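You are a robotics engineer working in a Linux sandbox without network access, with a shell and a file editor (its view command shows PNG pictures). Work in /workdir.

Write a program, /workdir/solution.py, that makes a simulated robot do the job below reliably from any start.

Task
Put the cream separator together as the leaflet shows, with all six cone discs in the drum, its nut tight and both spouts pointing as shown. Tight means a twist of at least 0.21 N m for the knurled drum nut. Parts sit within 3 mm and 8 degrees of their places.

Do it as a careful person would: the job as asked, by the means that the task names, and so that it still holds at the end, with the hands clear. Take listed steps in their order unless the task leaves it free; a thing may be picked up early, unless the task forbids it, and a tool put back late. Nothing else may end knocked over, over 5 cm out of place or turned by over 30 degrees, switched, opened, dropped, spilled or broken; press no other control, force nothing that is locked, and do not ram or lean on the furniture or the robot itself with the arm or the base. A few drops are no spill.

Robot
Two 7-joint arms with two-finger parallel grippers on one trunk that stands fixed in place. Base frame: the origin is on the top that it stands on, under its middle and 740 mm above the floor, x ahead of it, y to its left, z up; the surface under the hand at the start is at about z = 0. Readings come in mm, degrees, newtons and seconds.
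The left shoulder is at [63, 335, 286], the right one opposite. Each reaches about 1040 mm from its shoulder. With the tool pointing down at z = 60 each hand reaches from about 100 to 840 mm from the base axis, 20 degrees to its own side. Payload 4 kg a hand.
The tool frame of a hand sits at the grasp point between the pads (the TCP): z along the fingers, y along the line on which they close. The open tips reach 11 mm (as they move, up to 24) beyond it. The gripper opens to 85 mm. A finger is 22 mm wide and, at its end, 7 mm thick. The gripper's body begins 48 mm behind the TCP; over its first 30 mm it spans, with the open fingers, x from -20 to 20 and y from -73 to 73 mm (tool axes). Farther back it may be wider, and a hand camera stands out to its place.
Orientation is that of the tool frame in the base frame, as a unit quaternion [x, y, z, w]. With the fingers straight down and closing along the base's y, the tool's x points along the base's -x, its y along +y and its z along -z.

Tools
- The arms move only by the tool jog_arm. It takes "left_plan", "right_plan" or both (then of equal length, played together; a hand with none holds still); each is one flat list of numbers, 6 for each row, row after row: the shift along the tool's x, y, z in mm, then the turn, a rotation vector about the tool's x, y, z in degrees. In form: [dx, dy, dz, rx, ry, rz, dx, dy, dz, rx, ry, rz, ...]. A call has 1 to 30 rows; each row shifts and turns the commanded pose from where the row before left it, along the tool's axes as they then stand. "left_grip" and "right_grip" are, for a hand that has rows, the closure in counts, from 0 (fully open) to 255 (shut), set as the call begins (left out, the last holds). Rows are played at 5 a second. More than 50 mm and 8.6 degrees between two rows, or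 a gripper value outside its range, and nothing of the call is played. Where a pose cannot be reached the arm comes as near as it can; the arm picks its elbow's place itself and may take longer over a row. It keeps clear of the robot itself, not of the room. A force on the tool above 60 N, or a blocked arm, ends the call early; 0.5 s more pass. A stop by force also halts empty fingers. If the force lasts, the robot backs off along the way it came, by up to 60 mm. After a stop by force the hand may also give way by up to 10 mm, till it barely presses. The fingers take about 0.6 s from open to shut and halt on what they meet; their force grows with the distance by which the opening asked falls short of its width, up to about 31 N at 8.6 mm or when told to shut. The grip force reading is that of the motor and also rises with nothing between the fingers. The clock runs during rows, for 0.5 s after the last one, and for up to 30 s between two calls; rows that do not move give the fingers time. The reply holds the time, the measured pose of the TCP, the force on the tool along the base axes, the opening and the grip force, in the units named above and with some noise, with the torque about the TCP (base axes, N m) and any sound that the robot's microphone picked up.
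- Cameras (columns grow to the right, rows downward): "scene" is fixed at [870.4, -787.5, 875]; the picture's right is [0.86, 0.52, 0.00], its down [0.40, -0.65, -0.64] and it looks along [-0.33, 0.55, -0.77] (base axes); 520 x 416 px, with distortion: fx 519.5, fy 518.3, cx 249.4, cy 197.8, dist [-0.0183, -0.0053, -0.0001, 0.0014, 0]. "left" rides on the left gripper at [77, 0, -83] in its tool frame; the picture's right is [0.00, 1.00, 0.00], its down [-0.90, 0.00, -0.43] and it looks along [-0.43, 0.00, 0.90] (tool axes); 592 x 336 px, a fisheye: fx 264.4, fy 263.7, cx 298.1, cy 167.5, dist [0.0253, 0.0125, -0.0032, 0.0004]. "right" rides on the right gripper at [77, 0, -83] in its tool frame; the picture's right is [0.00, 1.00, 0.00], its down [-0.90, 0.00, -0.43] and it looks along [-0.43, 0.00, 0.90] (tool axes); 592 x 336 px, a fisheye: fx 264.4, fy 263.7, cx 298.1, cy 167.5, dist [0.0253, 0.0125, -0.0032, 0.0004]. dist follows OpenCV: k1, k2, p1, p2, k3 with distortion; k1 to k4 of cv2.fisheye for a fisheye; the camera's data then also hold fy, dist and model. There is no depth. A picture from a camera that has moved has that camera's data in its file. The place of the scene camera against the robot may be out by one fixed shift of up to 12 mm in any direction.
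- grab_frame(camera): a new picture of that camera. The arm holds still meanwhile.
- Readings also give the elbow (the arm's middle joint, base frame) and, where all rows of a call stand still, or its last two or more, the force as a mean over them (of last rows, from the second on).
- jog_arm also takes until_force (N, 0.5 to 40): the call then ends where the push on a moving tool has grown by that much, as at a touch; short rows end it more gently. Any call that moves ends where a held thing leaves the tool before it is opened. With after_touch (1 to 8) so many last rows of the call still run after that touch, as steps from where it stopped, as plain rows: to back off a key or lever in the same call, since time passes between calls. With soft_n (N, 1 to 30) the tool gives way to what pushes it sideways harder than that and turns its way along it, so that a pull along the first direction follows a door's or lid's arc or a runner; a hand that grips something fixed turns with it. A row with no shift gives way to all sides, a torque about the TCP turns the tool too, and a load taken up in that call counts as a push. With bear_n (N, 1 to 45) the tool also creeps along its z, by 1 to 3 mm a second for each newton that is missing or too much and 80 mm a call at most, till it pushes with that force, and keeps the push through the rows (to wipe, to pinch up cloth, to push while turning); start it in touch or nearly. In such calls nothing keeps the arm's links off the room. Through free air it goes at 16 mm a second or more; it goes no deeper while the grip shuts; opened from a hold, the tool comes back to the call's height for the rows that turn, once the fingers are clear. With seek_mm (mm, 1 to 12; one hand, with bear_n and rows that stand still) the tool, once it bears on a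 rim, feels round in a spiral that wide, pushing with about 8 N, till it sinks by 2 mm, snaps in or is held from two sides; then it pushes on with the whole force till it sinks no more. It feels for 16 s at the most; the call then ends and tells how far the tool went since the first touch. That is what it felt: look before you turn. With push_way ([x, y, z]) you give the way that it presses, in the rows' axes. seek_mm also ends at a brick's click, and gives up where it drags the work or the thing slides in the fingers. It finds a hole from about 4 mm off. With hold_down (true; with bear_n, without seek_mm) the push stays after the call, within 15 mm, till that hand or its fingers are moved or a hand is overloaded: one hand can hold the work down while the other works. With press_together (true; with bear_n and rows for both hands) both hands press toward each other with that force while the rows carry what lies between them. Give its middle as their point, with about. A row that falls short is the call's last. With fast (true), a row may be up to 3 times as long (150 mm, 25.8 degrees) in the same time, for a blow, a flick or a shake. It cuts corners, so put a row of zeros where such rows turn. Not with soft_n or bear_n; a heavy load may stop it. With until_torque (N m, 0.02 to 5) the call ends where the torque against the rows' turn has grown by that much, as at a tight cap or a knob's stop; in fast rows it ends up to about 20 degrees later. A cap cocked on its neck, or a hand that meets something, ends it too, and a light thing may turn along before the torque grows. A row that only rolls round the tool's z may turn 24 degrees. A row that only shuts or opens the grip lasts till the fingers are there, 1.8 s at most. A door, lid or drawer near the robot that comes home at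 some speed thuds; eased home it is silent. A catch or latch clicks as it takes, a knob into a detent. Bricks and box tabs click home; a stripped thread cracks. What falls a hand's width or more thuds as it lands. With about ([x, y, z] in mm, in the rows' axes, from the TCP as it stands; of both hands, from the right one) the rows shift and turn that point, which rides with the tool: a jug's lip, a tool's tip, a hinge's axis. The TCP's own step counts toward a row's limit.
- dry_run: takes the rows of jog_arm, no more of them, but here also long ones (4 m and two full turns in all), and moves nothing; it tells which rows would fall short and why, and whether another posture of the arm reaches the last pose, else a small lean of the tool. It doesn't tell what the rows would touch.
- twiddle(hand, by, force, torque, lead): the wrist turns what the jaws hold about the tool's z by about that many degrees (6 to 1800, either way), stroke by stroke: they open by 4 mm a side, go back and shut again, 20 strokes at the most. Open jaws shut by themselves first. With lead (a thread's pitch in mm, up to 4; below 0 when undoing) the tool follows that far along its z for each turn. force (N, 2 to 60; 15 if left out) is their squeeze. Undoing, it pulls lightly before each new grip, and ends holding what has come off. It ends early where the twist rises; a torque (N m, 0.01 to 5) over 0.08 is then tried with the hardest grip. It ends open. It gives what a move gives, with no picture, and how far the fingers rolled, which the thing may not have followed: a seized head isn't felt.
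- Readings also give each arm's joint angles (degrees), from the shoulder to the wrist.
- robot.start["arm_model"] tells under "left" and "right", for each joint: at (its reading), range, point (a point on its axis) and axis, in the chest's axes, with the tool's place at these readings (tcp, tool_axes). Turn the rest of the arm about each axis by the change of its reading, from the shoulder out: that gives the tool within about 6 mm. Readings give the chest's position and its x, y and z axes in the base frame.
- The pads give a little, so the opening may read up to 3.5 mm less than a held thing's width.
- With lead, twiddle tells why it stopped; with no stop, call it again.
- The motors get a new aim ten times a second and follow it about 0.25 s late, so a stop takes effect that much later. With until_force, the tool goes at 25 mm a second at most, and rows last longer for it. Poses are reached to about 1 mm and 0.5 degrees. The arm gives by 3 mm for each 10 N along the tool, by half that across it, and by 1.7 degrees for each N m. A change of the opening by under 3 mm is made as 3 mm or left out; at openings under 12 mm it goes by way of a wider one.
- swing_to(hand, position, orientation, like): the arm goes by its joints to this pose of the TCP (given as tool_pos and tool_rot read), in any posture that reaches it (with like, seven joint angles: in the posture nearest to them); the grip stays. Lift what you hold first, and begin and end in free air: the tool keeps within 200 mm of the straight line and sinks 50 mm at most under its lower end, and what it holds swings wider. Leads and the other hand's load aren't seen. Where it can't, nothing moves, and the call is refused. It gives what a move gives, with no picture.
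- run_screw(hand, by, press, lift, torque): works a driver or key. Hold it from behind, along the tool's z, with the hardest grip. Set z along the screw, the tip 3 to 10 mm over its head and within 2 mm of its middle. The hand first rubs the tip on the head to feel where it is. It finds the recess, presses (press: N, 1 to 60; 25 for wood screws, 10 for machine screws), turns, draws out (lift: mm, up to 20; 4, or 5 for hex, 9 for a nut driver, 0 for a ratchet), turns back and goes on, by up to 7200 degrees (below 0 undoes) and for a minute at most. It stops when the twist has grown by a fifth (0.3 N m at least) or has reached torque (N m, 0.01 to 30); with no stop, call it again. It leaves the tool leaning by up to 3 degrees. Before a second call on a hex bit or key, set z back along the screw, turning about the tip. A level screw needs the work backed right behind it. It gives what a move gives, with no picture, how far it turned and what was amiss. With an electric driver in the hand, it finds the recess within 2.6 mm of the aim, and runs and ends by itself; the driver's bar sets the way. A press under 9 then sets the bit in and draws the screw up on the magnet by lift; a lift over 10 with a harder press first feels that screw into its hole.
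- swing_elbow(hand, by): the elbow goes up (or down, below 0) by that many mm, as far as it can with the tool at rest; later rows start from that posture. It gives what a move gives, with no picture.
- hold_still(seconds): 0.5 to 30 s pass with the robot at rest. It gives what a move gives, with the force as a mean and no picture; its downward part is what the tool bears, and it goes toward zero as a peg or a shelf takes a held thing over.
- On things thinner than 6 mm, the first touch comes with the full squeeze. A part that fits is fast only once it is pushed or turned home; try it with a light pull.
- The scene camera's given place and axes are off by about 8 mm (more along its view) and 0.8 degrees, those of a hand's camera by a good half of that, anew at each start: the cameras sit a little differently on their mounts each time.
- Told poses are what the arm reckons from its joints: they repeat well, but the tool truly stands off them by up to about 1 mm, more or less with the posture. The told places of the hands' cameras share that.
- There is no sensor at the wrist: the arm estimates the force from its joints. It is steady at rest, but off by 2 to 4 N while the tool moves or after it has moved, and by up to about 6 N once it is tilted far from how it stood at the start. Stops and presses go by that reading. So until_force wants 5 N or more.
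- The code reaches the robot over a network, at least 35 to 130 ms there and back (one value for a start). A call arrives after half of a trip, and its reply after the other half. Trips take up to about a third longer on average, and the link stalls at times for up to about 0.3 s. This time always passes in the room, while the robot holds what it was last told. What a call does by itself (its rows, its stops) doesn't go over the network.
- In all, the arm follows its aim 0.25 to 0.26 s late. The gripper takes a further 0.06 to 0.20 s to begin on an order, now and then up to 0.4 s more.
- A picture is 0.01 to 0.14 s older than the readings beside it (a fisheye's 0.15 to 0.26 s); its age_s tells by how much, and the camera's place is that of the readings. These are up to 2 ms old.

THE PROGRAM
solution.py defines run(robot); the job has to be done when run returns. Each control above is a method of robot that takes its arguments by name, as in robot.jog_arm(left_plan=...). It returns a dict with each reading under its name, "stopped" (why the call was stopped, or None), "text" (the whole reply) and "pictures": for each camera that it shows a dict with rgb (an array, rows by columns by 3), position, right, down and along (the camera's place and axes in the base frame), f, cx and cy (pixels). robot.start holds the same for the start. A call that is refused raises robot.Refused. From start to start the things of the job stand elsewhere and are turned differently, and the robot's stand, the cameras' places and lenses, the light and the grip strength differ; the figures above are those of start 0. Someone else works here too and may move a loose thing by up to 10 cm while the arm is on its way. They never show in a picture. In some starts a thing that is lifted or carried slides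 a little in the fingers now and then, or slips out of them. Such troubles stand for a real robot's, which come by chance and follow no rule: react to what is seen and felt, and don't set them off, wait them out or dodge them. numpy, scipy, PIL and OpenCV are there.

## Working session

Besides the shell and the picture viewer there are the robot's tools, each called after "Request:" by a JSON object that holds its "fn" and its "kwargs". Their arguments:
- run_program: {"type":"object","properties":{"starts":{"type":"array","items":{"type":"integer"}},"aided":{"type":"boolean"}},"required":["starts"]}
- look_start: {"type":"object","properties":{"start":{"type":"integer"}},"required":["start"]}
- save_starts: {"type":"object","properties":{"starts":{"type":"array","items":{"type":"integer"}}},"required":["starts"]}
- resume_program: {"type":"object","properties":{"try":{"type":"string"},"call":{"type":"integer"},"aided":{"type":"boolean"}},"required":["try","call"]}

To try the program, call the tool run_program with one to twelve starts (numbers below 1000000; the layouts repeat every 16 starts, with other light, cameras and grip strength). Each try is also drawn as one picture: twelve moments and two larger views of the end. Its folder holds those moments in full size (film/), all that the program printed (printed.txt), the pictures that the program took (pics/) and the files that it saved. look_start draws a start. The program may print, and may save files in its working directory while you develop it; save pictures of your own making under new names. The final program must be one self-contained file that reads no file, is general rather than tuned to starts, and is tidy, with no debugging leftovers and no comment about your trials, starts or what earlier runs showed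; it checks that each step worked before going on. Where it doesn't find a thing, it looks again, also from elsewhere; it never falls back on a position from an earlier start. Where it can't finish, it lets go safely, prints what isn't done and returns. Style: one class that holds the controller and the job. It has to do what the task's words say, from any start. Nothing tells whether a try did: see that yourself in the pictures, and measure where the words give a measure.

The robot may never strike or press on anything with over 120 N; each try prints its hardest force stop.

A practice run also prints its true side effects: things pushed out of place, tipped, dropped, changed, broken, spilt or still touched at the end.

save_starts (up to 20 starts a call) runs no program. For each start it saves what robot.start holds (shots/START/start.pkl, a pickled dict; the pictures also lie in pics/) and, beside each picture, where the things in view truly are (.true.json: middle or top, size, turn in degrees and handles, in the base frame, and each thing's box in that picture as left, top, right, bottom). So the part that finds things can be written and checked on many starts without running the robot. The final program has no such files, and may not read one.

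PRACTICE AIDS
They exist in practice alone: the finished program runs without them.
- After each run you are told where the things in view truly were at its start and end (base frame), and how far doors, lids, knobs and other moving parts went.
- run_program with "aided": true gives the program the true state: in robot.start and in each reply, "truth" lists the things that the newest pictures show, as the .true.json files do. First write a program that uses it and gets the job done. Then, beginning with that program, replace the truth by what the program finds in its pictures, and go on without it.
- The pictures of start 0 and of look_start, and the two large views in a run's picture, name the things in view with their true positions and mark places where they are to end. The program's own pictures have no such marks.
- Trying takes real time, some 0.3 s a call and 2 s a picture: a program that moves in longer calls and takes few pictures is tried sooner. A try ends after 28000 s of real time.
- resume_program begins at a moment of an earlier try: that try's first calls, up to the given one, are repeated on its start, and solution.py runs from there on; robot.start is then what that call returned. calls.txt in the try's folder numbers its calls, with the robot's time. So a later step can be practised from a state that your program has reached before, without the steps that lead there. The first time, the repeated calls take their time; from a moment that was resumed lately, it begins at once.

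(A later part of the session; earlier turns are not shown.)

```bash
cd /workdir; ls; ls dev; wc -l dev/p*.py solution.py; ls runs | tail -5
```

```text
dev
pics
runs
shots
solution.py
start0
tab.py
v
base.py
build.sh
cam.py
drops.py
e1.py
e10.py
e11.py
e12.py
e13.py
e14.py
e15.py
e16.py
e17.py
e18.py
e19.py
e2.py
e20.py
e21.py
e3.py
e4.py
e5.py
e6.py
e7.py
e8.py
e9.py
fitgeo.py
g_crank.py
g_drum.py
g_left.py
g_plinth.py
g_rest.py
g_stand.py
lab.py
lg.sh
mock.py
mock2.py
mont.py
mount4_l.npy
mount4_r.npy
mounts.pkl
offcal.py
old
ov.py
p1_geom.py
p2_shapes.py
p3_vision.py
p3b_search.py
p3c_fallen.py
p4_arm.py
p5_job.py
pc.py
prof.py
pt.py
pv.py
r_all.py
r_res.py
res.sh
sv.py
t1.py
t10.py
t11.py
t12.py
t13.py
t14.py
t15.py
t16.py
t17.py
t2.py
t20.py
t21.py
t22.py
t23.py
t24.py
t25.py
t26.py
t27.py
t3.py
t4.py
t5.py
t6.py
t7.py
t8.py
t9.py
tb.py
world0.pkl
world1.pkl
world11.pkl
world12.pkl
world15.pkl
world2.pkl
world3.pkl
world4.pkl
world5.pkl
world6.pkl
world7.pkl
world9.pkl
wv.py
x_base.py
x_debug.py
   233 dev/p1_geom.py
    78 dev/p2_shapes.py
   178 dev/p3_vision.py
   266 dev/p3b_search.py
    85 dev/p3c_fallen.py
   104 dev/p4_arm.py
   886 dev/p5_job.py
     8 dev/pc.py
    35 dev/prof.py
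    15 dev/pt.py
    33 dev/pv.py
  1935 solution.py
  3856 total
039_start69
039_start70
039_start76
039_start79
040_start4
```

```bash
cd /workdir/dev; cat e21.py; cat x_debug.py; cat build.sh res.sh lg.sh
```

```text
class Dropper(Dev):
    plan_drop = None
    def drop(s, why):
        s.plan_drop = None; s.play([np.zeros(6)] * 5, min(s.opening() + 14, 85.3))
        print('  DROP', why, s.load.kind, (s.tool() @ s.load.held)[:3, 3].round()); raise RuntimeError('the part was dropped on purpose')
    def move(s, *goals, **o):
        d = s.plan_drop
        if d and s.load and d[0] == 'carry' and o.get('step') == 49:
            super().move(*goals[:max(1, int(np.ceil(d[1] * len(goals))))], **o); s.drop('carry')
        if d and s.load and d[0] == 'lower' and o.get('until_force') and s.load.grip.to_seat and norm((goals[0] - s.stand)[:2, 3]) < 120 and s.tool()[2, 3] > 60:
            a = s.tool(); super().move(shift((goals[0] - a)[:3, 3] * d[1] * 0.4 + s.rng.normal(0, 1.2, 3)) @ a, step=5); s.drop('lower')
        return super().move(*goals, **o)
    def fit(s, step):
        if s.current is not step:
            s.current = step; s.plan_drop = ('carry', s.rng.uniform(0.1, 1.0)) if s.rng.uniform() < 0.75 else ('lower', s.rng.uniform())
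        super().fit(step)
def run(robot):
    b = Dropper(Spy(robot)); b.current = None
    b.rng = np.random.default_rng(int(abs(robot.start['right_joint angles'][0] * 1000 + robot.start['pictures']['scene']['f'] * 100)))
    LEAFLET[:] = [LEAFLET[k] for k in SUBSETS[int(b.rng.integers(len(SUBSETS)))]]
    guarded(b.run, b)
SUBSETS = [(0, 1, 2, 3, 4, 5, 9, 10), (11, 12, 13, 14, 15, 16)]

import pickle, time as _time, traceback, sys
np.set_printoptions(suppress=True, linewidth=200, precision=2)
def fmt(p): return f'{p[:3,3].round(1)} z{(p[:3,2][:2]*57.3).round(1)} yaw {bearing(p[:3,0]):.1f}'
class Spy:
    """counts calls, logs the unusual lines of replies"""
    def __init__(s, robot, n=0): s.r, s.n, s.start, s.Refused = robot, n, robot.start, robot.Refused; s.truth = {}; s.last = robot.start
    def __getattr__(s, name):
        def call(**kw):
            try: L = getattr(s.r, name)(**kw)
            finally: s.n += 1
            s.last = L
            extra = [l for l in L['text'].split('\n') if l and not l.startswith(('left_', 'right_', 'chest', 'time', 'truth', 'hardest', 'stops so')) and 'joints allow' not in l]
            if extra and name != 'grab_frame': print(f'   ![{s.n}]', ' | '.join(extra).replace('the force on the tool changed by as much as was asked; the commanded pose now lies on the row\'s line, as far along as the tool got', 'touch')[:420])
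            return L
        return call
_best_fit = best_fit
def best_fit(views, kind, *a):
    p, sc = _best_fit(views, kind, *a); print(f'  fit {kind} {sc:.2f}', fmt(p)); return p, sc
_fit_anyhow = fit_anyhow
def fit_anyhow(views, kind, place, extent, *a):
    p, sc = _fit_anyhow(views, kind, place, extent, *a); print(f'  anyhow e{extent} {sc:.2f}', middle_of(kind, p).round(), f'tilt {tilt_of(p):.0f}', flush=True); return p, sc
class Dev(Assembler):
    tag = ''
    def look(s):
        v = super().look(); L = s.robot.last; hand = s.hand
        s.pname = f'p{s.robot.n:04d}_{hand[0]}_{s.tag}'.replace(' ', '_')
        pickle.dump(dict(pic=L['pictures'][hand], hand=hand, truth=L.get('truth'), read={k: x for k, x in s.state.items() if k not in ('pictures', 'truth')}, world=s.world()), open(s.pname + '.pkl', 'wb'))
        return v
    def world(s): return {k: x for k, x in vars(s).items() if k not in ('robot', 'state', 'view', 'fitted')} | {'count': len(s.fitted)}
    def snap(s, name):
        pickle.dump(s.world(), open(f'snap{s.robot.n}.pkl', 'wb')); print(f'== snap {s.robot.n} t={s.state["time"]} cpu={_time.process_time():.0f} {name}', flush=True)
    def restore(s, f):
        vars(s).update(pickle.load(open(f, 'rb'))); s.tried = []; s.lost = getattr(s, 'lost', None); [vars(t).setdefault('fallen', False) for t in s.things]; s.fitted = LEAFLET[:s.count]; s.robot.n = int(f.split('snap')[-1][:-4])
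    def show(s, tag=''):
        L = s.state; h = s.hand
        print(f'  {tag} {h[0]} pos', L[h + '_tool_pos'], 'open', L[h + '_opening'], L[h + '_finger_force'], 'q', [int(x) for x in L[h + '_joint angles']], 'elb', round(L[h + '_elbow'][2] - elbow_for(h, s.tool(h))[0][2]), 'n', s.robot.n)
    def tru(s, name, near=None):
        T = [t for t in s.robot.last.get('truth') or [] if name in t['name'] and (name != 'float' or t['name'] == name)]
        if near is not None: T = sorted(T, key=lambda t: np.linalg.norm(np.array(t['centre']) - near))[:1]
        return [f"T{t['centre']} y{t['yaw']} t{t['tilt']} z{t['foot_top_z']}" for t in T]
    def calibrate_camera(s):
        r = super().calibrate_camera(); d = inverse(MOUNT) @ s.mount[s.hand]; print(f'  cal {s.hand} {r:.2f}', d[:3, 3], rotation_vector(d), fmt(s.stand), s.tru('stand')); return r
    def survey(s): s.tag = 'survey'; super().survey(); s.snap('survey')
    def plan(s, step, thing):
        p = super().plan(step, thing); print(*((f'  plan {p.hand} merit {p.merit:.1f} wide {p.wide:.0f} grip {p.grip.width}/{p.grip.tips} lean {angle_between(p.grasp[:3,2], -Z):.0f}', fmt(thing.pose @ p.grasp)) if p else ['  NO PLAN'])); return p
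    def locate(s, thing):
        try: r = super().locate(thing); print(f'  moved {r:.1f}', end=''); return r
        finally: print('  loc', s.pname, s.tru(thing.kind, thing.pose[:3, 3]))
    def pick(s, step): super().pick(step); s.show('picked')
    def unfold(s): s.show('unfold'); super().unfold(); s.show('unfolded')
    def sight_load(s, view, sw):
        a = s.load.held; r = super().sight_load(view, sw); d = s.load.held @ inverse(a)
        print(f'  held {r:.2f} d', (s.load.held - a)[:3, 3].round(1), rotation_vector(d).round(1), 'open', s.opening(), s.pname, s.tru(s.load.kind, s.tool()[:3, 3]), (view.tool @ s.load.held)[:3, 3].round(1)); return r
    def sight_machine(s, view, others):
        b = s.stand; r = super().sight_machine(view, others); print(f'  stand {r:.2f} d', (s.stand - b)[:3, 3].round(1), f'yaw {bearing(s.stand[:3,0]):.1f}', s.tru('stand')); return r
    def push(s, goal, way, force):
        r = super().push(goal, way, force); print(f'  push short {r:.1f} off', (s.tool() - goal)[:3, 3].round(1), 'F', s.state[s.hand + '_force'], 'n', s.robot.n); return r
    def lift_ring(s, step):
        o = s.opening()
        try: super().lift_ring(step)
        finally: print('  ring', o, s.opening(), s.pname, s.tru('ring'))
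    def sight_seated(s, step, height=0):
        r = super().sight_seated(step, height); seat = s.stand @ step.seat
        print(f'  check {LAST[0]:.2f}', fmt(inverse(seat) @ r), f'misfit {misfit(step, inverse(s.stand) @ r):.1f}', s.pname, s.tru(step.kind, seat[:3, 3] + 8 * Z)); return r
    def set_down(s, step, for_good=False): print('  SET DOWN'); super().set_down(step, for_good)
    def place_for_load(s, step, for_good):
        p = super().place_for_load(step, for_good); print('  place', fmt(p), f'tilt {tilt_of(p):.0f} tool', fmt(p @ inverse(s.load.held))); return p
    def hunt(s, step, place):
        print('  HUNT', place.round()); p = super().hunt(step, place); print('  found', fmt(p), f'tilt {tilt_of(p):.0f}', s.tru(step.kind, p[:3, 3])); return p
    def fit(s, step):
        s.tag = step.kind; print('--', len(s.fitted), step.kind); super().fit(step); s.snap(step.kind)
    def recover(s, attempt):
        s.show('trouble'); print('   ', s.tru(s.tag, s.tool()[:3, 3])); s.snap('trouble'); super().recover(attempt)
LAST = [0]; _refine = refine
def refine(*a):
    r = _refine(*a); LAST[0] = r[1]; return r
def guarded(f, b):
    out = sys.stdout; sys.stdout = open('log.txt', 'w'); msg = 'finished'
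    try: f()
    except Exception as e: traceback.print_exc(file=sys.stdout); msg = repr(e)[:200]; b.snap('error')
    sys.stdout.close(); sys.stdout = out
    print(len(b.fitted), 'fitted;', msg, '; t', b.state['time'], [l.strip().split(': ')[-1][4:50] for l in open('log.txt') if l.startswith(('Trying', 'Giving'))])
#!/bin/bash
cd /workdir/dev; cat p1_geom.py p2_shapes.py p3_vision.py p3b_search.py p3c_fallen.py p4_arm.py p5_job.py "$@" > ../solution.py; python3 -c "import ast;ast.parse(open('../solution.py').read())"
#!/bin/bash
# res.sh RUN SNAP : build a resume program
cd /workdir/dev; sed "s#SNAP#/workdir/runs/$1/snap$2.pkl#" r_res.py > /tmp/r_res.py; ./build.sh x_debug.py /tmp/r_res.py
#!/bin/bash
# lg.sh RUN PATTERN [max lines] : the log of those steps
awk -v p="$2" '/^-- /{on=($0 ~ p)} on' /workdir/runs/$1/log.txt | sed 's/  */ /g; s/\[ /[/g; s/ \]/]/g; s/\.0\([],]\)/\1/g' | grep -v "^ stand 0\.[5-9]\|^== snap.*trouble" | cut -c1-${4:-230} | head -${3:-40}
```

```bash
cd /workdir/dev; sed -n 1,470p p5_job.py
```

```text
# ---------------------------------------------------------------------------------- the job

def grip_of(width, tips, leans=(0,), wall=0, slant=0, spacing=15, to_seat=True, awkward=0, swivel=3,
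            press=0):
    """A way to grip a part: the width between the fingers, and the height of their tips on it.

    leans: by how much the hand may lean. wall, slant: the radius and slope of a pinched wall.
    spacing: the angle between grasps. to_seat: whether the fingers have room at the seat.
    swivel: by how much a picture may find the part turned between the pads.
    press: by how much the tips may press on the top that the part lies on.
    """
    return SimpleNamespace(**locals())


def rescue_grip(width, height, **more):
    """A grip from any side on a fallen part, at this height on it."""
    return grip_of(width, height, **{'leans': range(-170, 171, 10), 'to_seat': False, **more})


def step_of(kind, seat, entry, *grips, yaw=None, drop=0, proud=0, leeway=2.5):
    """One step of the leaflet.

    seat: the part's height on the stand. entry: how far above that it meets what guides it.
    yaw: its turn against the stand, if that matters. drop: how far above its seat it is let go.
    proud: how far above its seat it stays till it is screwed down.
    leeway: how far from its seat it may seem to be afterwards.
    """
    return SimpleNamespace(kind=kind, seat=shift(0, 0, seat) @ turn(Z * (yaw or 0)), entry=entry,
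                           grips=grips, round=yaw is None, drop=drop, proud=proud, leeway=leeway, way=-Z)


LEANS = (0, 8, -8, 16, -16, 24, -24)
LEAFLET = [
    SimpleNamespace(kind='crank', seat=shift(50, 0, 74.4) @ turn(Y * 90), entry=32,
                    grips=[grip_of(7.9, 21, (28, 22, 34))], round=False, drop=0, proud=0, leeway=2.5, way=-X),
    step_of('drum bottom', 111.7, 12, grip_of(16, 57, LEANS)),
    step_of('sealing ring', 127.7, 68, grip_of(56, -8, spacing=30), grip_of(56, -4, awkward=8),
            grip_of(56, -0.5, awkward=16, press=2.5), drop=9.5),
    *(step_of('cone disc', 132 + 4.55 * k, 63 - 4.55 * k, grip_of(48, -3),
              grip_of(48, -1, awkward=16, press=3), drop=max(5 - 4 * k, 1.5), leeway=4) for k in range(6)),
    step_of('drum hood', 131.7, 63, grip_of(58.2, 10, LEANS[:5])),
    step_of('drum nut', 181, 14, grip_of(28.2, 2, (0, 11, -11, 22, -22, 33, -33), spacing=5), proud=8.1),
    step_of('skim milk spout', 99.6, 95, grip_of(79.4, 62.5),
            grip_of(8.9, 50, LEANS, wall=39.2, to_seat=False), yaw=230),
    step_of('cream spout', 161.6, 33, grip_of(8.9, 29, LEANS[:5], wall=39.2),
            grip_of(79.4, 36.5, awkward=8), yaw=310),
    step_of('float chamber', 197.6, 6, grip_of(8.9, 24, LEANS, wall=39.2), grip_of(79.4, 36.5, awkward=8)),
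    step_of('float', 209.3, 31, grip_of(11.4, 15, LEANS)),
    step_of('milk tank', 233.6, 6, grip_of(5.5, 60, LEANS[:5], wall=69.4, slant=6.3)),
    step_of('tap', 245.3, 18, grip_of(21.6, 77, LEANS, swivel=0.1)),
]
BY_THE_SKIRT = rescue_grip(5, 3.5, wall=41.6)
RESCUE_GRIPS = {
    'drum bottom': [rescue_grip(16, 50)], 'cone disc': [rescue_grip(48, 0.9)],
    'drum hood': [rescue_grip(58.2, 14)], 'drum nut': [rescue_grip(28.2, 6)],
    'skim milk spout': [rescue_grip(8.9, 61, wall=39.2), rescue_grip(5, 7, wall=41.6), BY_THE_SKIRT],
    'cream spout': [rescue_grip(8.9, 35, wall=39.2), BY_THE_SKIRT],
    'float chamber': [rescue_grip(8.9, 35, wall=39.2), BY_THE_SKIRT],
    'float': [rescue_grip(11.4, 21), rescue_grip(44, 6.5)],
    'milk tank': [rescue_grip(5.5, 75, wall=71.1, slant=6.3), BY_THE_SKIRT],
    'tap': [rescue_grip(21.6, 84),
            rescue_grip(21.6, 84, leans=range(-40, 41, 5), to_seat=True, swivel=0.1)],
}
LOOSE_PARTS = ('skim milk spout', 'cream spout', 'milk tank', 'float chamber', 'crank', 'float',
               'drum hood', 'drum bottom', 'drum nut')
TOURS = [[*(('left', 610, y, 0) for y in (80, 250, 420)),
          *(('right', 610, y, 0) for y in (-600, -430, -260, -90))],
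         [('right', 500, -200, -90), ('right', 500, -330, 90), ('right', 500, -520, 90),
          ('left', 500, 150, 90), ('left', 500, 330, -90)]]
PARKED = {hand: shift(470, SIDE[hand] * 450, 300) @ pointing_down(0) for hand in HANDS}
PARKED_JOINTS = {hand: [-16 * SIDE[hand], 22, 0, 80, 0, 78, -16 * SIDE[hand]] for hand in HANDS}
DOUBTFUL, SURE, CLEAR = 0.3, 0.46, 0.6
NUT_PITCH, NUT_STROKE, NUT_TORQUE = 1.5, 260, 0.3
NO_WAY = -100
SECOND_AIMS = np.array([(0, 0), (0, 0), (1.3, 0), (-1.3, 0), (0, 1.1), (0, -1.1)])


def grasps(step):
    """The ways to hold a part that stands: each a grip, the tool's pose and the direction from
    which the hand comes, both in the part's frame, and how awkward it is."""
    for grip in step.grips:
        behind = shift(0, 0, -tip_reach(grip.width))
        for lean in grip.leans:
            if step.kind == 'crank':
                lying = shift(0, 0, 20.9) @ turn(Z * 180) @ turn(X * 90)
                corner = shift(-23.5, 0, -5) @ pointing_down(0) @ turn(-Y * lean) @ shift(-11, 0, 0)
                yield grip, lying @ corner @ behind, Y, abs(lean - grip.leans[0])
                continue
            aside = np.sign(lean) * min(abs(lean) / 3, 4)
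            tips = grip.tips + (11 - abs(aside)) * np.sin(np.radians(abs(lean)))
            for side, spin in itertools.product((-1, 1) if grip.wall else (0,), range(-165, 195, grip.spacing)):
                pipe_hidden, pipe_in_the_way = abs(spin) > 105, side and abs(spin + 90 * side) < 40
                if step.round or not (pipe_hidden or pipe_in_the_way):
                    place = turn(Z * spin) @ shift(0, side * grip.wall, tips) @ turn(-X * side * grip.slant)
                    grasp = place @ pointing_down(0) @ turn(Y * lean) @ shift(aside, 0, 0) @ behind
                    yield grip, grasp, Z, abs(lean) + grip.awkward


def rescue_grasps(kind, pose):
    """The ways to hold a fallen part, from whose lean it can be stood up or nearly so."""
    skin, spins = skin_of(SHAPES[kind])[::3], [turn(Z * spin) for spin in range(0, 360, 15)]
    for grip in RESCUE_GRIPS.get(kind, ()):
        for side, lean in itertools.product((-1, 1) if grip.wall else (0,), grip.leans):
            place = shift(0, side * grip.wall, grip.tips) @ turn(-X * side * grip.slant)
            place = place @ pointing_down(0) @ turn(Y * lean)
            left_over = 1.5 * max(lean - 65, -40 - lean, 0)
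            for spin, aside, depth in itertools.product(spins, (-8, -4, 0, 4, 8), (3, 7)):
                grasp = spin @ place @ shift(aside, 0, depth - tip_reach(grip.width))
                _, closing, along = (pose @ grasp)[2, :3]
                if along < -0.2 and abs(closing) < 0.3:
                    points = apply(inverse(grasp), skin)
                    if not any(fouls(min(grip.width + play, 85.3), points) for play in (3, 9, 18)):
                        awkward = 30 + left_over + abs(lean) / 8 + abs(aside) - depth + 10 * abs(closing)
                        yield grip, grasp, -grasp[:3, 2], awkward


def ways_to_leave(kind, held):
    """Attitudes in which a held part can be left on the table, and whether it is meant to lie so.

    Where the hand can't lean far enough for that, the part is left to topple the rest of the way.
    """
    if kind == 'crank':
        options = [(X * 90, True)]
    else:
        axis, ideal = unit(inverse(held)[:3, 1] * (1, 1, 0)), 85 * (kind == 'tap')
        options = [(axis * sign * abs(ideal - rest), not rest)
                   for rest in range(0, 170, 12) for sign in {1, -1 if ideal - rest else 1}]
    options = [(resting(kind, turn(vector)), meant) for vector, meant in options]
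    return [(pose, meant) for pose, meant in options if (pose @ inverse(held))[2, 2] < -0.2]


def misfit(step, pose):
    """How far a part, in the stand's frame, is from its seat in mm; 1.6 degrees count as one."""
    skin, off = skin_of(SHAPES[step.kind]), inverse(step.seat) @ pose
    middle = (skin.min(0) + skin.max(0)) / 2
    angle = tilt_of(off) if step.round else norm(rotation_vector(off))
    return max(norm(apply(off, middle) - middle), angle / 1.6)


class Assembler:
    """Drives both arms and puts the separator together."""

    def __init__(self, robot):
        self.robot, self.state = robot, robot.start
        self.mount = dict.fromkeys(HANDS, MOUNT)
        self.hand = 'left'
        self.stand = None
        self.things = []
        self.fitted = []
        self.load = None
        self.released = None
        self.lost = None
        self.tried = []

    # ------------------------------------------------------------------ what is known

    def tool(self, hand=None):
        hand = hand or self.hand
        pose = shift(self.state[f'{hand}_tool_pos'])
        pose[:3, :3] = Rotation.from_quat(self.state[f'{hand}_tool_rot']).as_matrix()
        return pose

    def opening(self):
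        return self.state[f'{self.hand}_opening']

    def holds(self, grip):
        return max(grip.width - 5, 1.2) < self.opening() < grip.width + 2.5

    def known(self, kind):
        return next((thing for thing in self.things if thing.kind == kind), None)

    def remember(self, kind, pose):
        self.things.append(SimpleNamespace(kind=kind, pose=pose, fallen=False))

    def forget(self, thing):
        self.things = [other for other in self.things if other is not thing]

    def lose(self, pose, release=None):
        """Notes about where the current part was lost, and how it would be held on its seat."""
        self.lost, self.released = SimpleNamespace(place=pose[:3, 3], release=release), None

    def machine(self):
        """The stand and the parts that are on it, as bodies."""
        if self.stand is None:
            return []
        return [(SHAPES['stand'], self.stand),
                *((SHAPES[step.kind], self.stand @ step.seat) for step in self.fitted)]

    def bodies(self, but=None, without=()):
        return self.machine() + [(SHAPES[thing.kind], thing.pose) for thing in self.things
                                 if thing is not but and thing.kind not in without]

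    def ground(self):
        """The height map of the flat tops that a part can stand on."""
        tops = [(SHAPES[thing.kind], thing.pose) for thing in self.things if thing.kind in BOARDS]
        tops += [(shape[:1], pose) for shape, pose in self.machine()[:1]]
        return cv2.morphologyEx(height_map(tops, 0), cv2.MORPH_CLOSE, np.ones((3, 3)))

    def heap(self):
        """The height map of all that a fallen part can lie on."""
        return height_map(self.bodies(without=['leaflet']), 0)

    # ------------------------------------------------------------------ moving

    def play(self, rows, opening=None, **options):
        """Plays the rows; tells whether they ran to their end."""
        if opening is not None:
            options[f'{self.hand}_grip'] = int(np.clip(round((85.3 - opening) / 0.3345), 0, 255))
        for first in range(0, len(rows), 30):
            options[f'{self.hand}_plan'] = np.ravel(rows[first:first + 30]).tolist()
            self.state = self.robot.jog_arm(**options)
            if self.state['stopped'] or any(words in self.state['text'] for words in FELL_SHORT):
                return False
        return True

    def move(self, *goals, step=45, rest=0, **options):
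        poses = [self.tool()]
        for goal in goals:
            poses += straight_way(self.hand, poses[-1], goal, step)
        return self.play(rows_along(poses) + [np.zeros(6)] * rest, **options)

    def settle(self, goal):
        for _ in range(2):
            change = inverse(self.tool()) @ goal
            if norm(change[:3, 3]) < 0.7 and norm(rotation_vector(change)) < 0.6:
                break
            self.move(goal, step=20, rest=1)

    def push(self, goal, way, force):
        """Goes toward the goal till something resists; tells how far it stays short."""
        self.move(goal, step=5, until_force=force)
        return (goal - self.tool())[:3, 3] @ way

    def bear_down(self, force, rows, **options):
        return self.play(rows, bear_n=force, push_way=(-Z @ self.tool()[:3, :3]).tolist(), **options)

    def set_fingers(self, opening):
        self.play([np.zeros(6)], opening)

    def travel(self, goal, opening=None):
        """Takes the tool and its load to the goal, over everything on the way."""
        points = hand_points(self.opening())
        if opening is not None:
            points = np.vstack([points, hand_points(opening)])
        if self.load:
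            points = np.vstack([points, apply(self.load.held, skin_of(SHAPES[self.load.kind])[::5])])
        start = self.tool()
        heights = height_map(self.bodies(), 16)
        way = [start, *straight_way(self.hand, start, goal, 44)]
        needed = np.array([pose[2, 3] + 22 - headroom(heights, pose, points) for pose in way])
        needed = np.maximum(needed, np.maximum(np.r_[needed[1:], 0], np.r_[0, needed[:-1]]))
        needed = np.maximum(needed, [pose[2, 3] for pose in way])
        levels = np.minimum(np.maximum.accumulate(needed), np.maximum.accumulate(needed[::-1])[::-1])
        way = [within_reach(self.hand, raised(pose, level - pose[2, 3]), 12) for pose, level in zip(way, levels)]
        way = way[int(levels[0] < start[2, 3] + 1):] + [goal] * int(np.abs(way[-1] - goal).max() > 0.01)
        if not self.move(*way, step=49, rest=1, opening=opening):
            raise RuntimeError(f'the {self.hand} arm was stopped on its way')

    def park(self):
        if SIDE[self.hand] * self.tool()[1, 3] < 400 or self.tool()[2, 3] < 280:
            self.travel(PARKED[self.hand])

    def unfold(self):
        """Swings the arm to its parking place, into the elbow-up posture that all plans assume."""
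        pose = PARKED[self.hand]
        self.state = self.robot.swing_to(
            hand=self.hand, position=pose[:3, 3].tolist(), like=PARKED_JOINTS[self.hand],
            orientation=Rotation.from_matrix(pose[:3, :3]).as_quat().tolist())

    def use(self, hand):
        """Makes this the working hand, in a good posture and with the other one out of its way."""
        if hand != self.hand:
            self.park()
            self.hand = hand
        sagging = elbow_for(hand, self.tool())[0][2] - self.state[f'{hand}_elbow'][2]
        if sagging > 25 or self.state[f'{hand}_joint angles'][5] < 0:
            self.park()
            self.unfold()

    # ------------------------------------------------------------------ seeing

    def look(self):
        picture = self.robot.grab_frame(camera=self.hand)['pictures'][self.hand]
        tool = told_pose(picture) @ inverse(MOUNT)
        tool[:3, 3] = self.tool()[:3, 3]
        view = make_view(picture, tool @ self.mount[self.hand], tool, self.opening())
        view.hand = self.hand
        return view

    def view_from(self, hand, tool):
        """A view from about this pose: higher or nearer where the things or the reach ask for it."""
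        self.use(hand)
        heights, points = height_map(self.bodies(), 20), hand_points(85)
        for _ in range(30):
            tool = raised(tool, max(25 - headroom(heights, tool, points), 0))
            if slack(hand, tool) > 0:
                self.travel(tool, 85.3)
                break
            tool = within_reach(hand, tool, 12)
        return self.look()

    def tour(self, stations):
        return [self.view_from(hand, shift(x, y, 300) @ pointing_down(yaw)) for hand, x, y, yaw in stations]

    def sightings(self, views, kind):
        """Where the views may show a thing, with the scores, the likeliest first."""
        free = np.ones(MAP_SIZE, bool)
        if kind not in FIXTURES:
            taken = height_map(self.bodies(without=['leaflet']), 6)
            free = cv2.morphologyEx(taken, cv2.MORPH_CLOSE, np.ones((9, 9))) <= 12
            free &= height_map([(SHAPES['leaflet'], self.known('leaflet').pose)], 14) == 0
        free[:60] = False
        ground, others, fits = self.ground(), self.bodies(without=BOARDS), []
        for guess in candidates(layers_of(views, others), SHAPES[kind], attitudes(kind), free):
            guesses = [guess] if kind in FIXTURES else other_attitudes(views, kind, guess, others)
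            fits.append(best_fit(views, kind, guesses, ground, others))
            if fits[-1][1] > CLEAR:
                break
        return ranked(fits)

    def views_round(self, place, height, turns, aside=0):
        """Views of a place from this height, at several turns of the wrist."""
        over = shift(*place[:2], height)
        hand = max(HANDS, key=lambda hand: min(slack(hand, over @ pointing_down(0)), 10)
                   + SIDE[hand] * (place[1] - self.stand[1, 3]) / 100)
        return [self.view_from(hand, over @ pointing_down(outward(hand, place) + turned) @ shift(aside, 0, 0))
                for turned in turns]

    def spot(self, views, kind):
        """The pose of a thing if the views show it; doubtful sightings get a closer look."""
        for pose, score in self.sightings(views, kind):
            if DOUBTFUL < score < 0.55 and kind not in FIXTURES:
                closer, others = self.views_round(pose[:3, 3], 150, (-45, 45)), self.bodies(without=BOARDS)
                guesses = [pose, *other_attitudes(closer, kind, pose, others)]
                pose, score = best_fit(closer, kind, guesses, self.ground(), others)
            if score > SURE:
                return pose
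        return None

    def search(self, views, kind):
        """Looks for a thing that stands: in the views, then in new ones from all over."""
        for views in itertools.chain([views], map(self.tour, TOURS)):
            pose = self.spot(views, kind)
            if pose is not None:
                return pose
        raise LookupError(f'the {kind} is nowhere to be seen')

    def leads(self, views, kind):
        """Where the views may show a fallen part, with the scores, the likeliest first."""
        others, supports, fits = self.bodies(without=BOARDS), [self.ground(), self.heap()], []
        covers, free = [(SHAPES['stand'][1:], self.stand), *others[1:]], np.ones(MAP_SIZE, bool)
        free[:50] = free[-20:] = False
        for guess in candidates(layers_of(views, covers), main_body(kind), fallen_attitudes(kind), free, 6):
            nearest = nearest_views(views, guess, 3)
            fits.append(fit_anyhow(nearest, kind, middle_of(kind, guess), 18, supports, others))
            if fits[-1][1] > CLEAR:
                break
        return ranked(fits)

    def examine(self, kind, place, extent, support):
        """Fits a part, in whatever attitude, to three close views of a place."""
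        views, others = self.views_round(place, place[2] + 130, (-90, 0, 90)), self.bodies(without=BOARDS)
        pose, score = fit_anyhow(views, kind, place, extent, [support, self.heap()], others)
        level = rests(SHAPES[kind], pose, self.ground())[:2][-1]
        if gap(SHAPES[kind], pose, level) < 3:
            pose = refine(views, SHAPES[kind], level, FLAT, others, (3, 2))[0]
        return pose, score

    def hunt(self, step, place):
        """Looks for a part that may lie anyhow: round a place, on the machine, then all over."""
        kind, seat = step.kind, raised(self.stand @ step.seat, step.proud)
        for stations in (None, *TOURS):
            views = self.tour(stations) if stations else self.views_round(place, 250, (-120, 0, 120), 50)
            spots = [(middle_of(kind, pose), 10, self.ground())
                     for pose, score in self.leads(views, kind)[:3] if score > DOUBTFUL]
            if not stations:
                level = apply(seat, skin_of(SHAPES[kind]))[:, 2].min()
                spots.append((middle_of(kind, seat), 36, np.full(MAP_SIZE, level)))
            pose, score = None, 0
            for spot in spots:
                if score < CLEAR:
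                    pose, score = best_of((pose, score), self.examine(kind, *spot))
            if score > SURE:
                return pose
        raise LookupError(f'the {kind} is nowhere to be seen')

    def retrieve(self, step):
        """Finds a lost part. One that fell onto its seat counts as let go there."""
        pose = self.hunt(step, self.lost.place)
        if self.lost.release and misfit(step, inverse(self.stand) @ pose) < step.proud + 10:
            self.released = self.lost.release
        else:
            self.things.insert(0, SimpleNamespace(kind=step.kind, pose=pose, fallen=True))
        self.lost = None

    def calibrate_camera(self):
        """Views the stand at three turns of the wrist, which tells how the camera is mounted."""
        middle = outward(self.hand, self.stand[:3, 3])
        place = self.stand[:3, 3] - 25 * heading(middle) + 195 * Z
        views = []
        for turned in (-120, 0, 120):
            self.travel(shift(place) @ pointing_down(middle + turned))
            views.append(self.look())
        guess = nudged(views, SHAPES['stand'], self.stand, (), grid((10, 1), (10, 1), (0, 1)))
        mount, stand = calibrate(views, guess, self.mount[self.hand])
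        score = min(refine([view], SHAPES['stand'], stand, [0.01] * 6, (), [2])[1] for view in views)
        if score < DOUBTFUL:
            self.park()
            raise RuntimeError('the stand is not where it was')
        self.mount[self.hand], self.stand = mount, stand
        return score

    def survey(self):
        """Finds the stand, calibrates both hand cameras on it, then finds all the rest."""
        self.stand, self.things = None, []
        for self.hand in HANDS:
            self.unfold()
        views = self.tour(TOURS[0])
        for hand in HANDS:
            self.mount[hand] = mount_from_pads([view for view in views if view.hand == hand])
        for view in views:
            view.pose = view.tool @ self.mount[view.hand]
        self.stand = self.search(views, 'stand')
        for hand in HANDS:
            self.use(hand)
            self.calibrate_camera()
        for view in views:
            view.pose = view.tool @ self.mount[view.hand]
        for kind in FIXTURES[1:] + LOOSE_PARTS:
            pose = self.search(views, kind)
            for name, offset in ON_RACK if kind == 'full rack' else [(kind, np.eye(4))]:
                self.remember(name, pose @ offset)

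    def locate(self, thing):
        """Measures a part from close by; tells how far it is from where it was thought to be."""
        views, shape, others = [self.look()], SHAPES[thing.kind], self.bodies(thing, BOARDS)
        turns = np.outer(range(-12, 13, 3) if thing.kind == 'crank' else [0], Z)
        reach = 5 if thing.fallen else 12
        guess = nudged(views, shape, thing.pose, others, grid((reach, 1), (reach, 1), (0, 1)), turns)
        if thing.fallen:
            pose, score = rated(views, shape, guess, FLAT, others)
        else:
            pose, score = best_fit(views, thing.kind, [guess], self.ground(), others)
            if 'spout' in thing.kind and score > SURE:
                pose, score = aimed(views, thing.kind, pose, others)
        if score < (DOUBTFUL if thing.fallen else SURE):
            self.mislay(thing)
            raise RuntimeError(f'the {thing.kind} is no longer where it was')
        before, thing.pose = thing.pose, pose
        return gap(shape, before, pose)

    def mislay(self, thing):
        self.forget(thing)
        self.lose(thing.pose)

    def sight_machine(self, view, others):
        """Measures the stand, which is loose, and tells how well it shows."""
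        whole = merged((shape, inverse(self.stand) @ pose) for shape, pose in self.machine())
        spread = (1, 1, 0.3, 0.02, 0.02, 0.5)
        fit = refine([view], whole, self.stand, spread, others, (3, 2))
        for extents, good in (([16], 0.42), ([110, 16], 0.33)):
            if fit[1] < good:
                guess = self.stand
                for extent in extents:
                    offsets = grid((extent, 1 + extent // 100), (extent, 1 + extent // 100), (0, 1))
                    guess = nudged([view], whole, guess, others, offsets, np.outer(range(-9, 10, 3), Z))
                fit = best_of(fit, refine([view], whole, guess, (2, 2, *spread[2:5], 4), others, (3, 2, 2)))
        if fit[1] < 0.3:
            raise RuntimeError('the stand is not where it was')
```

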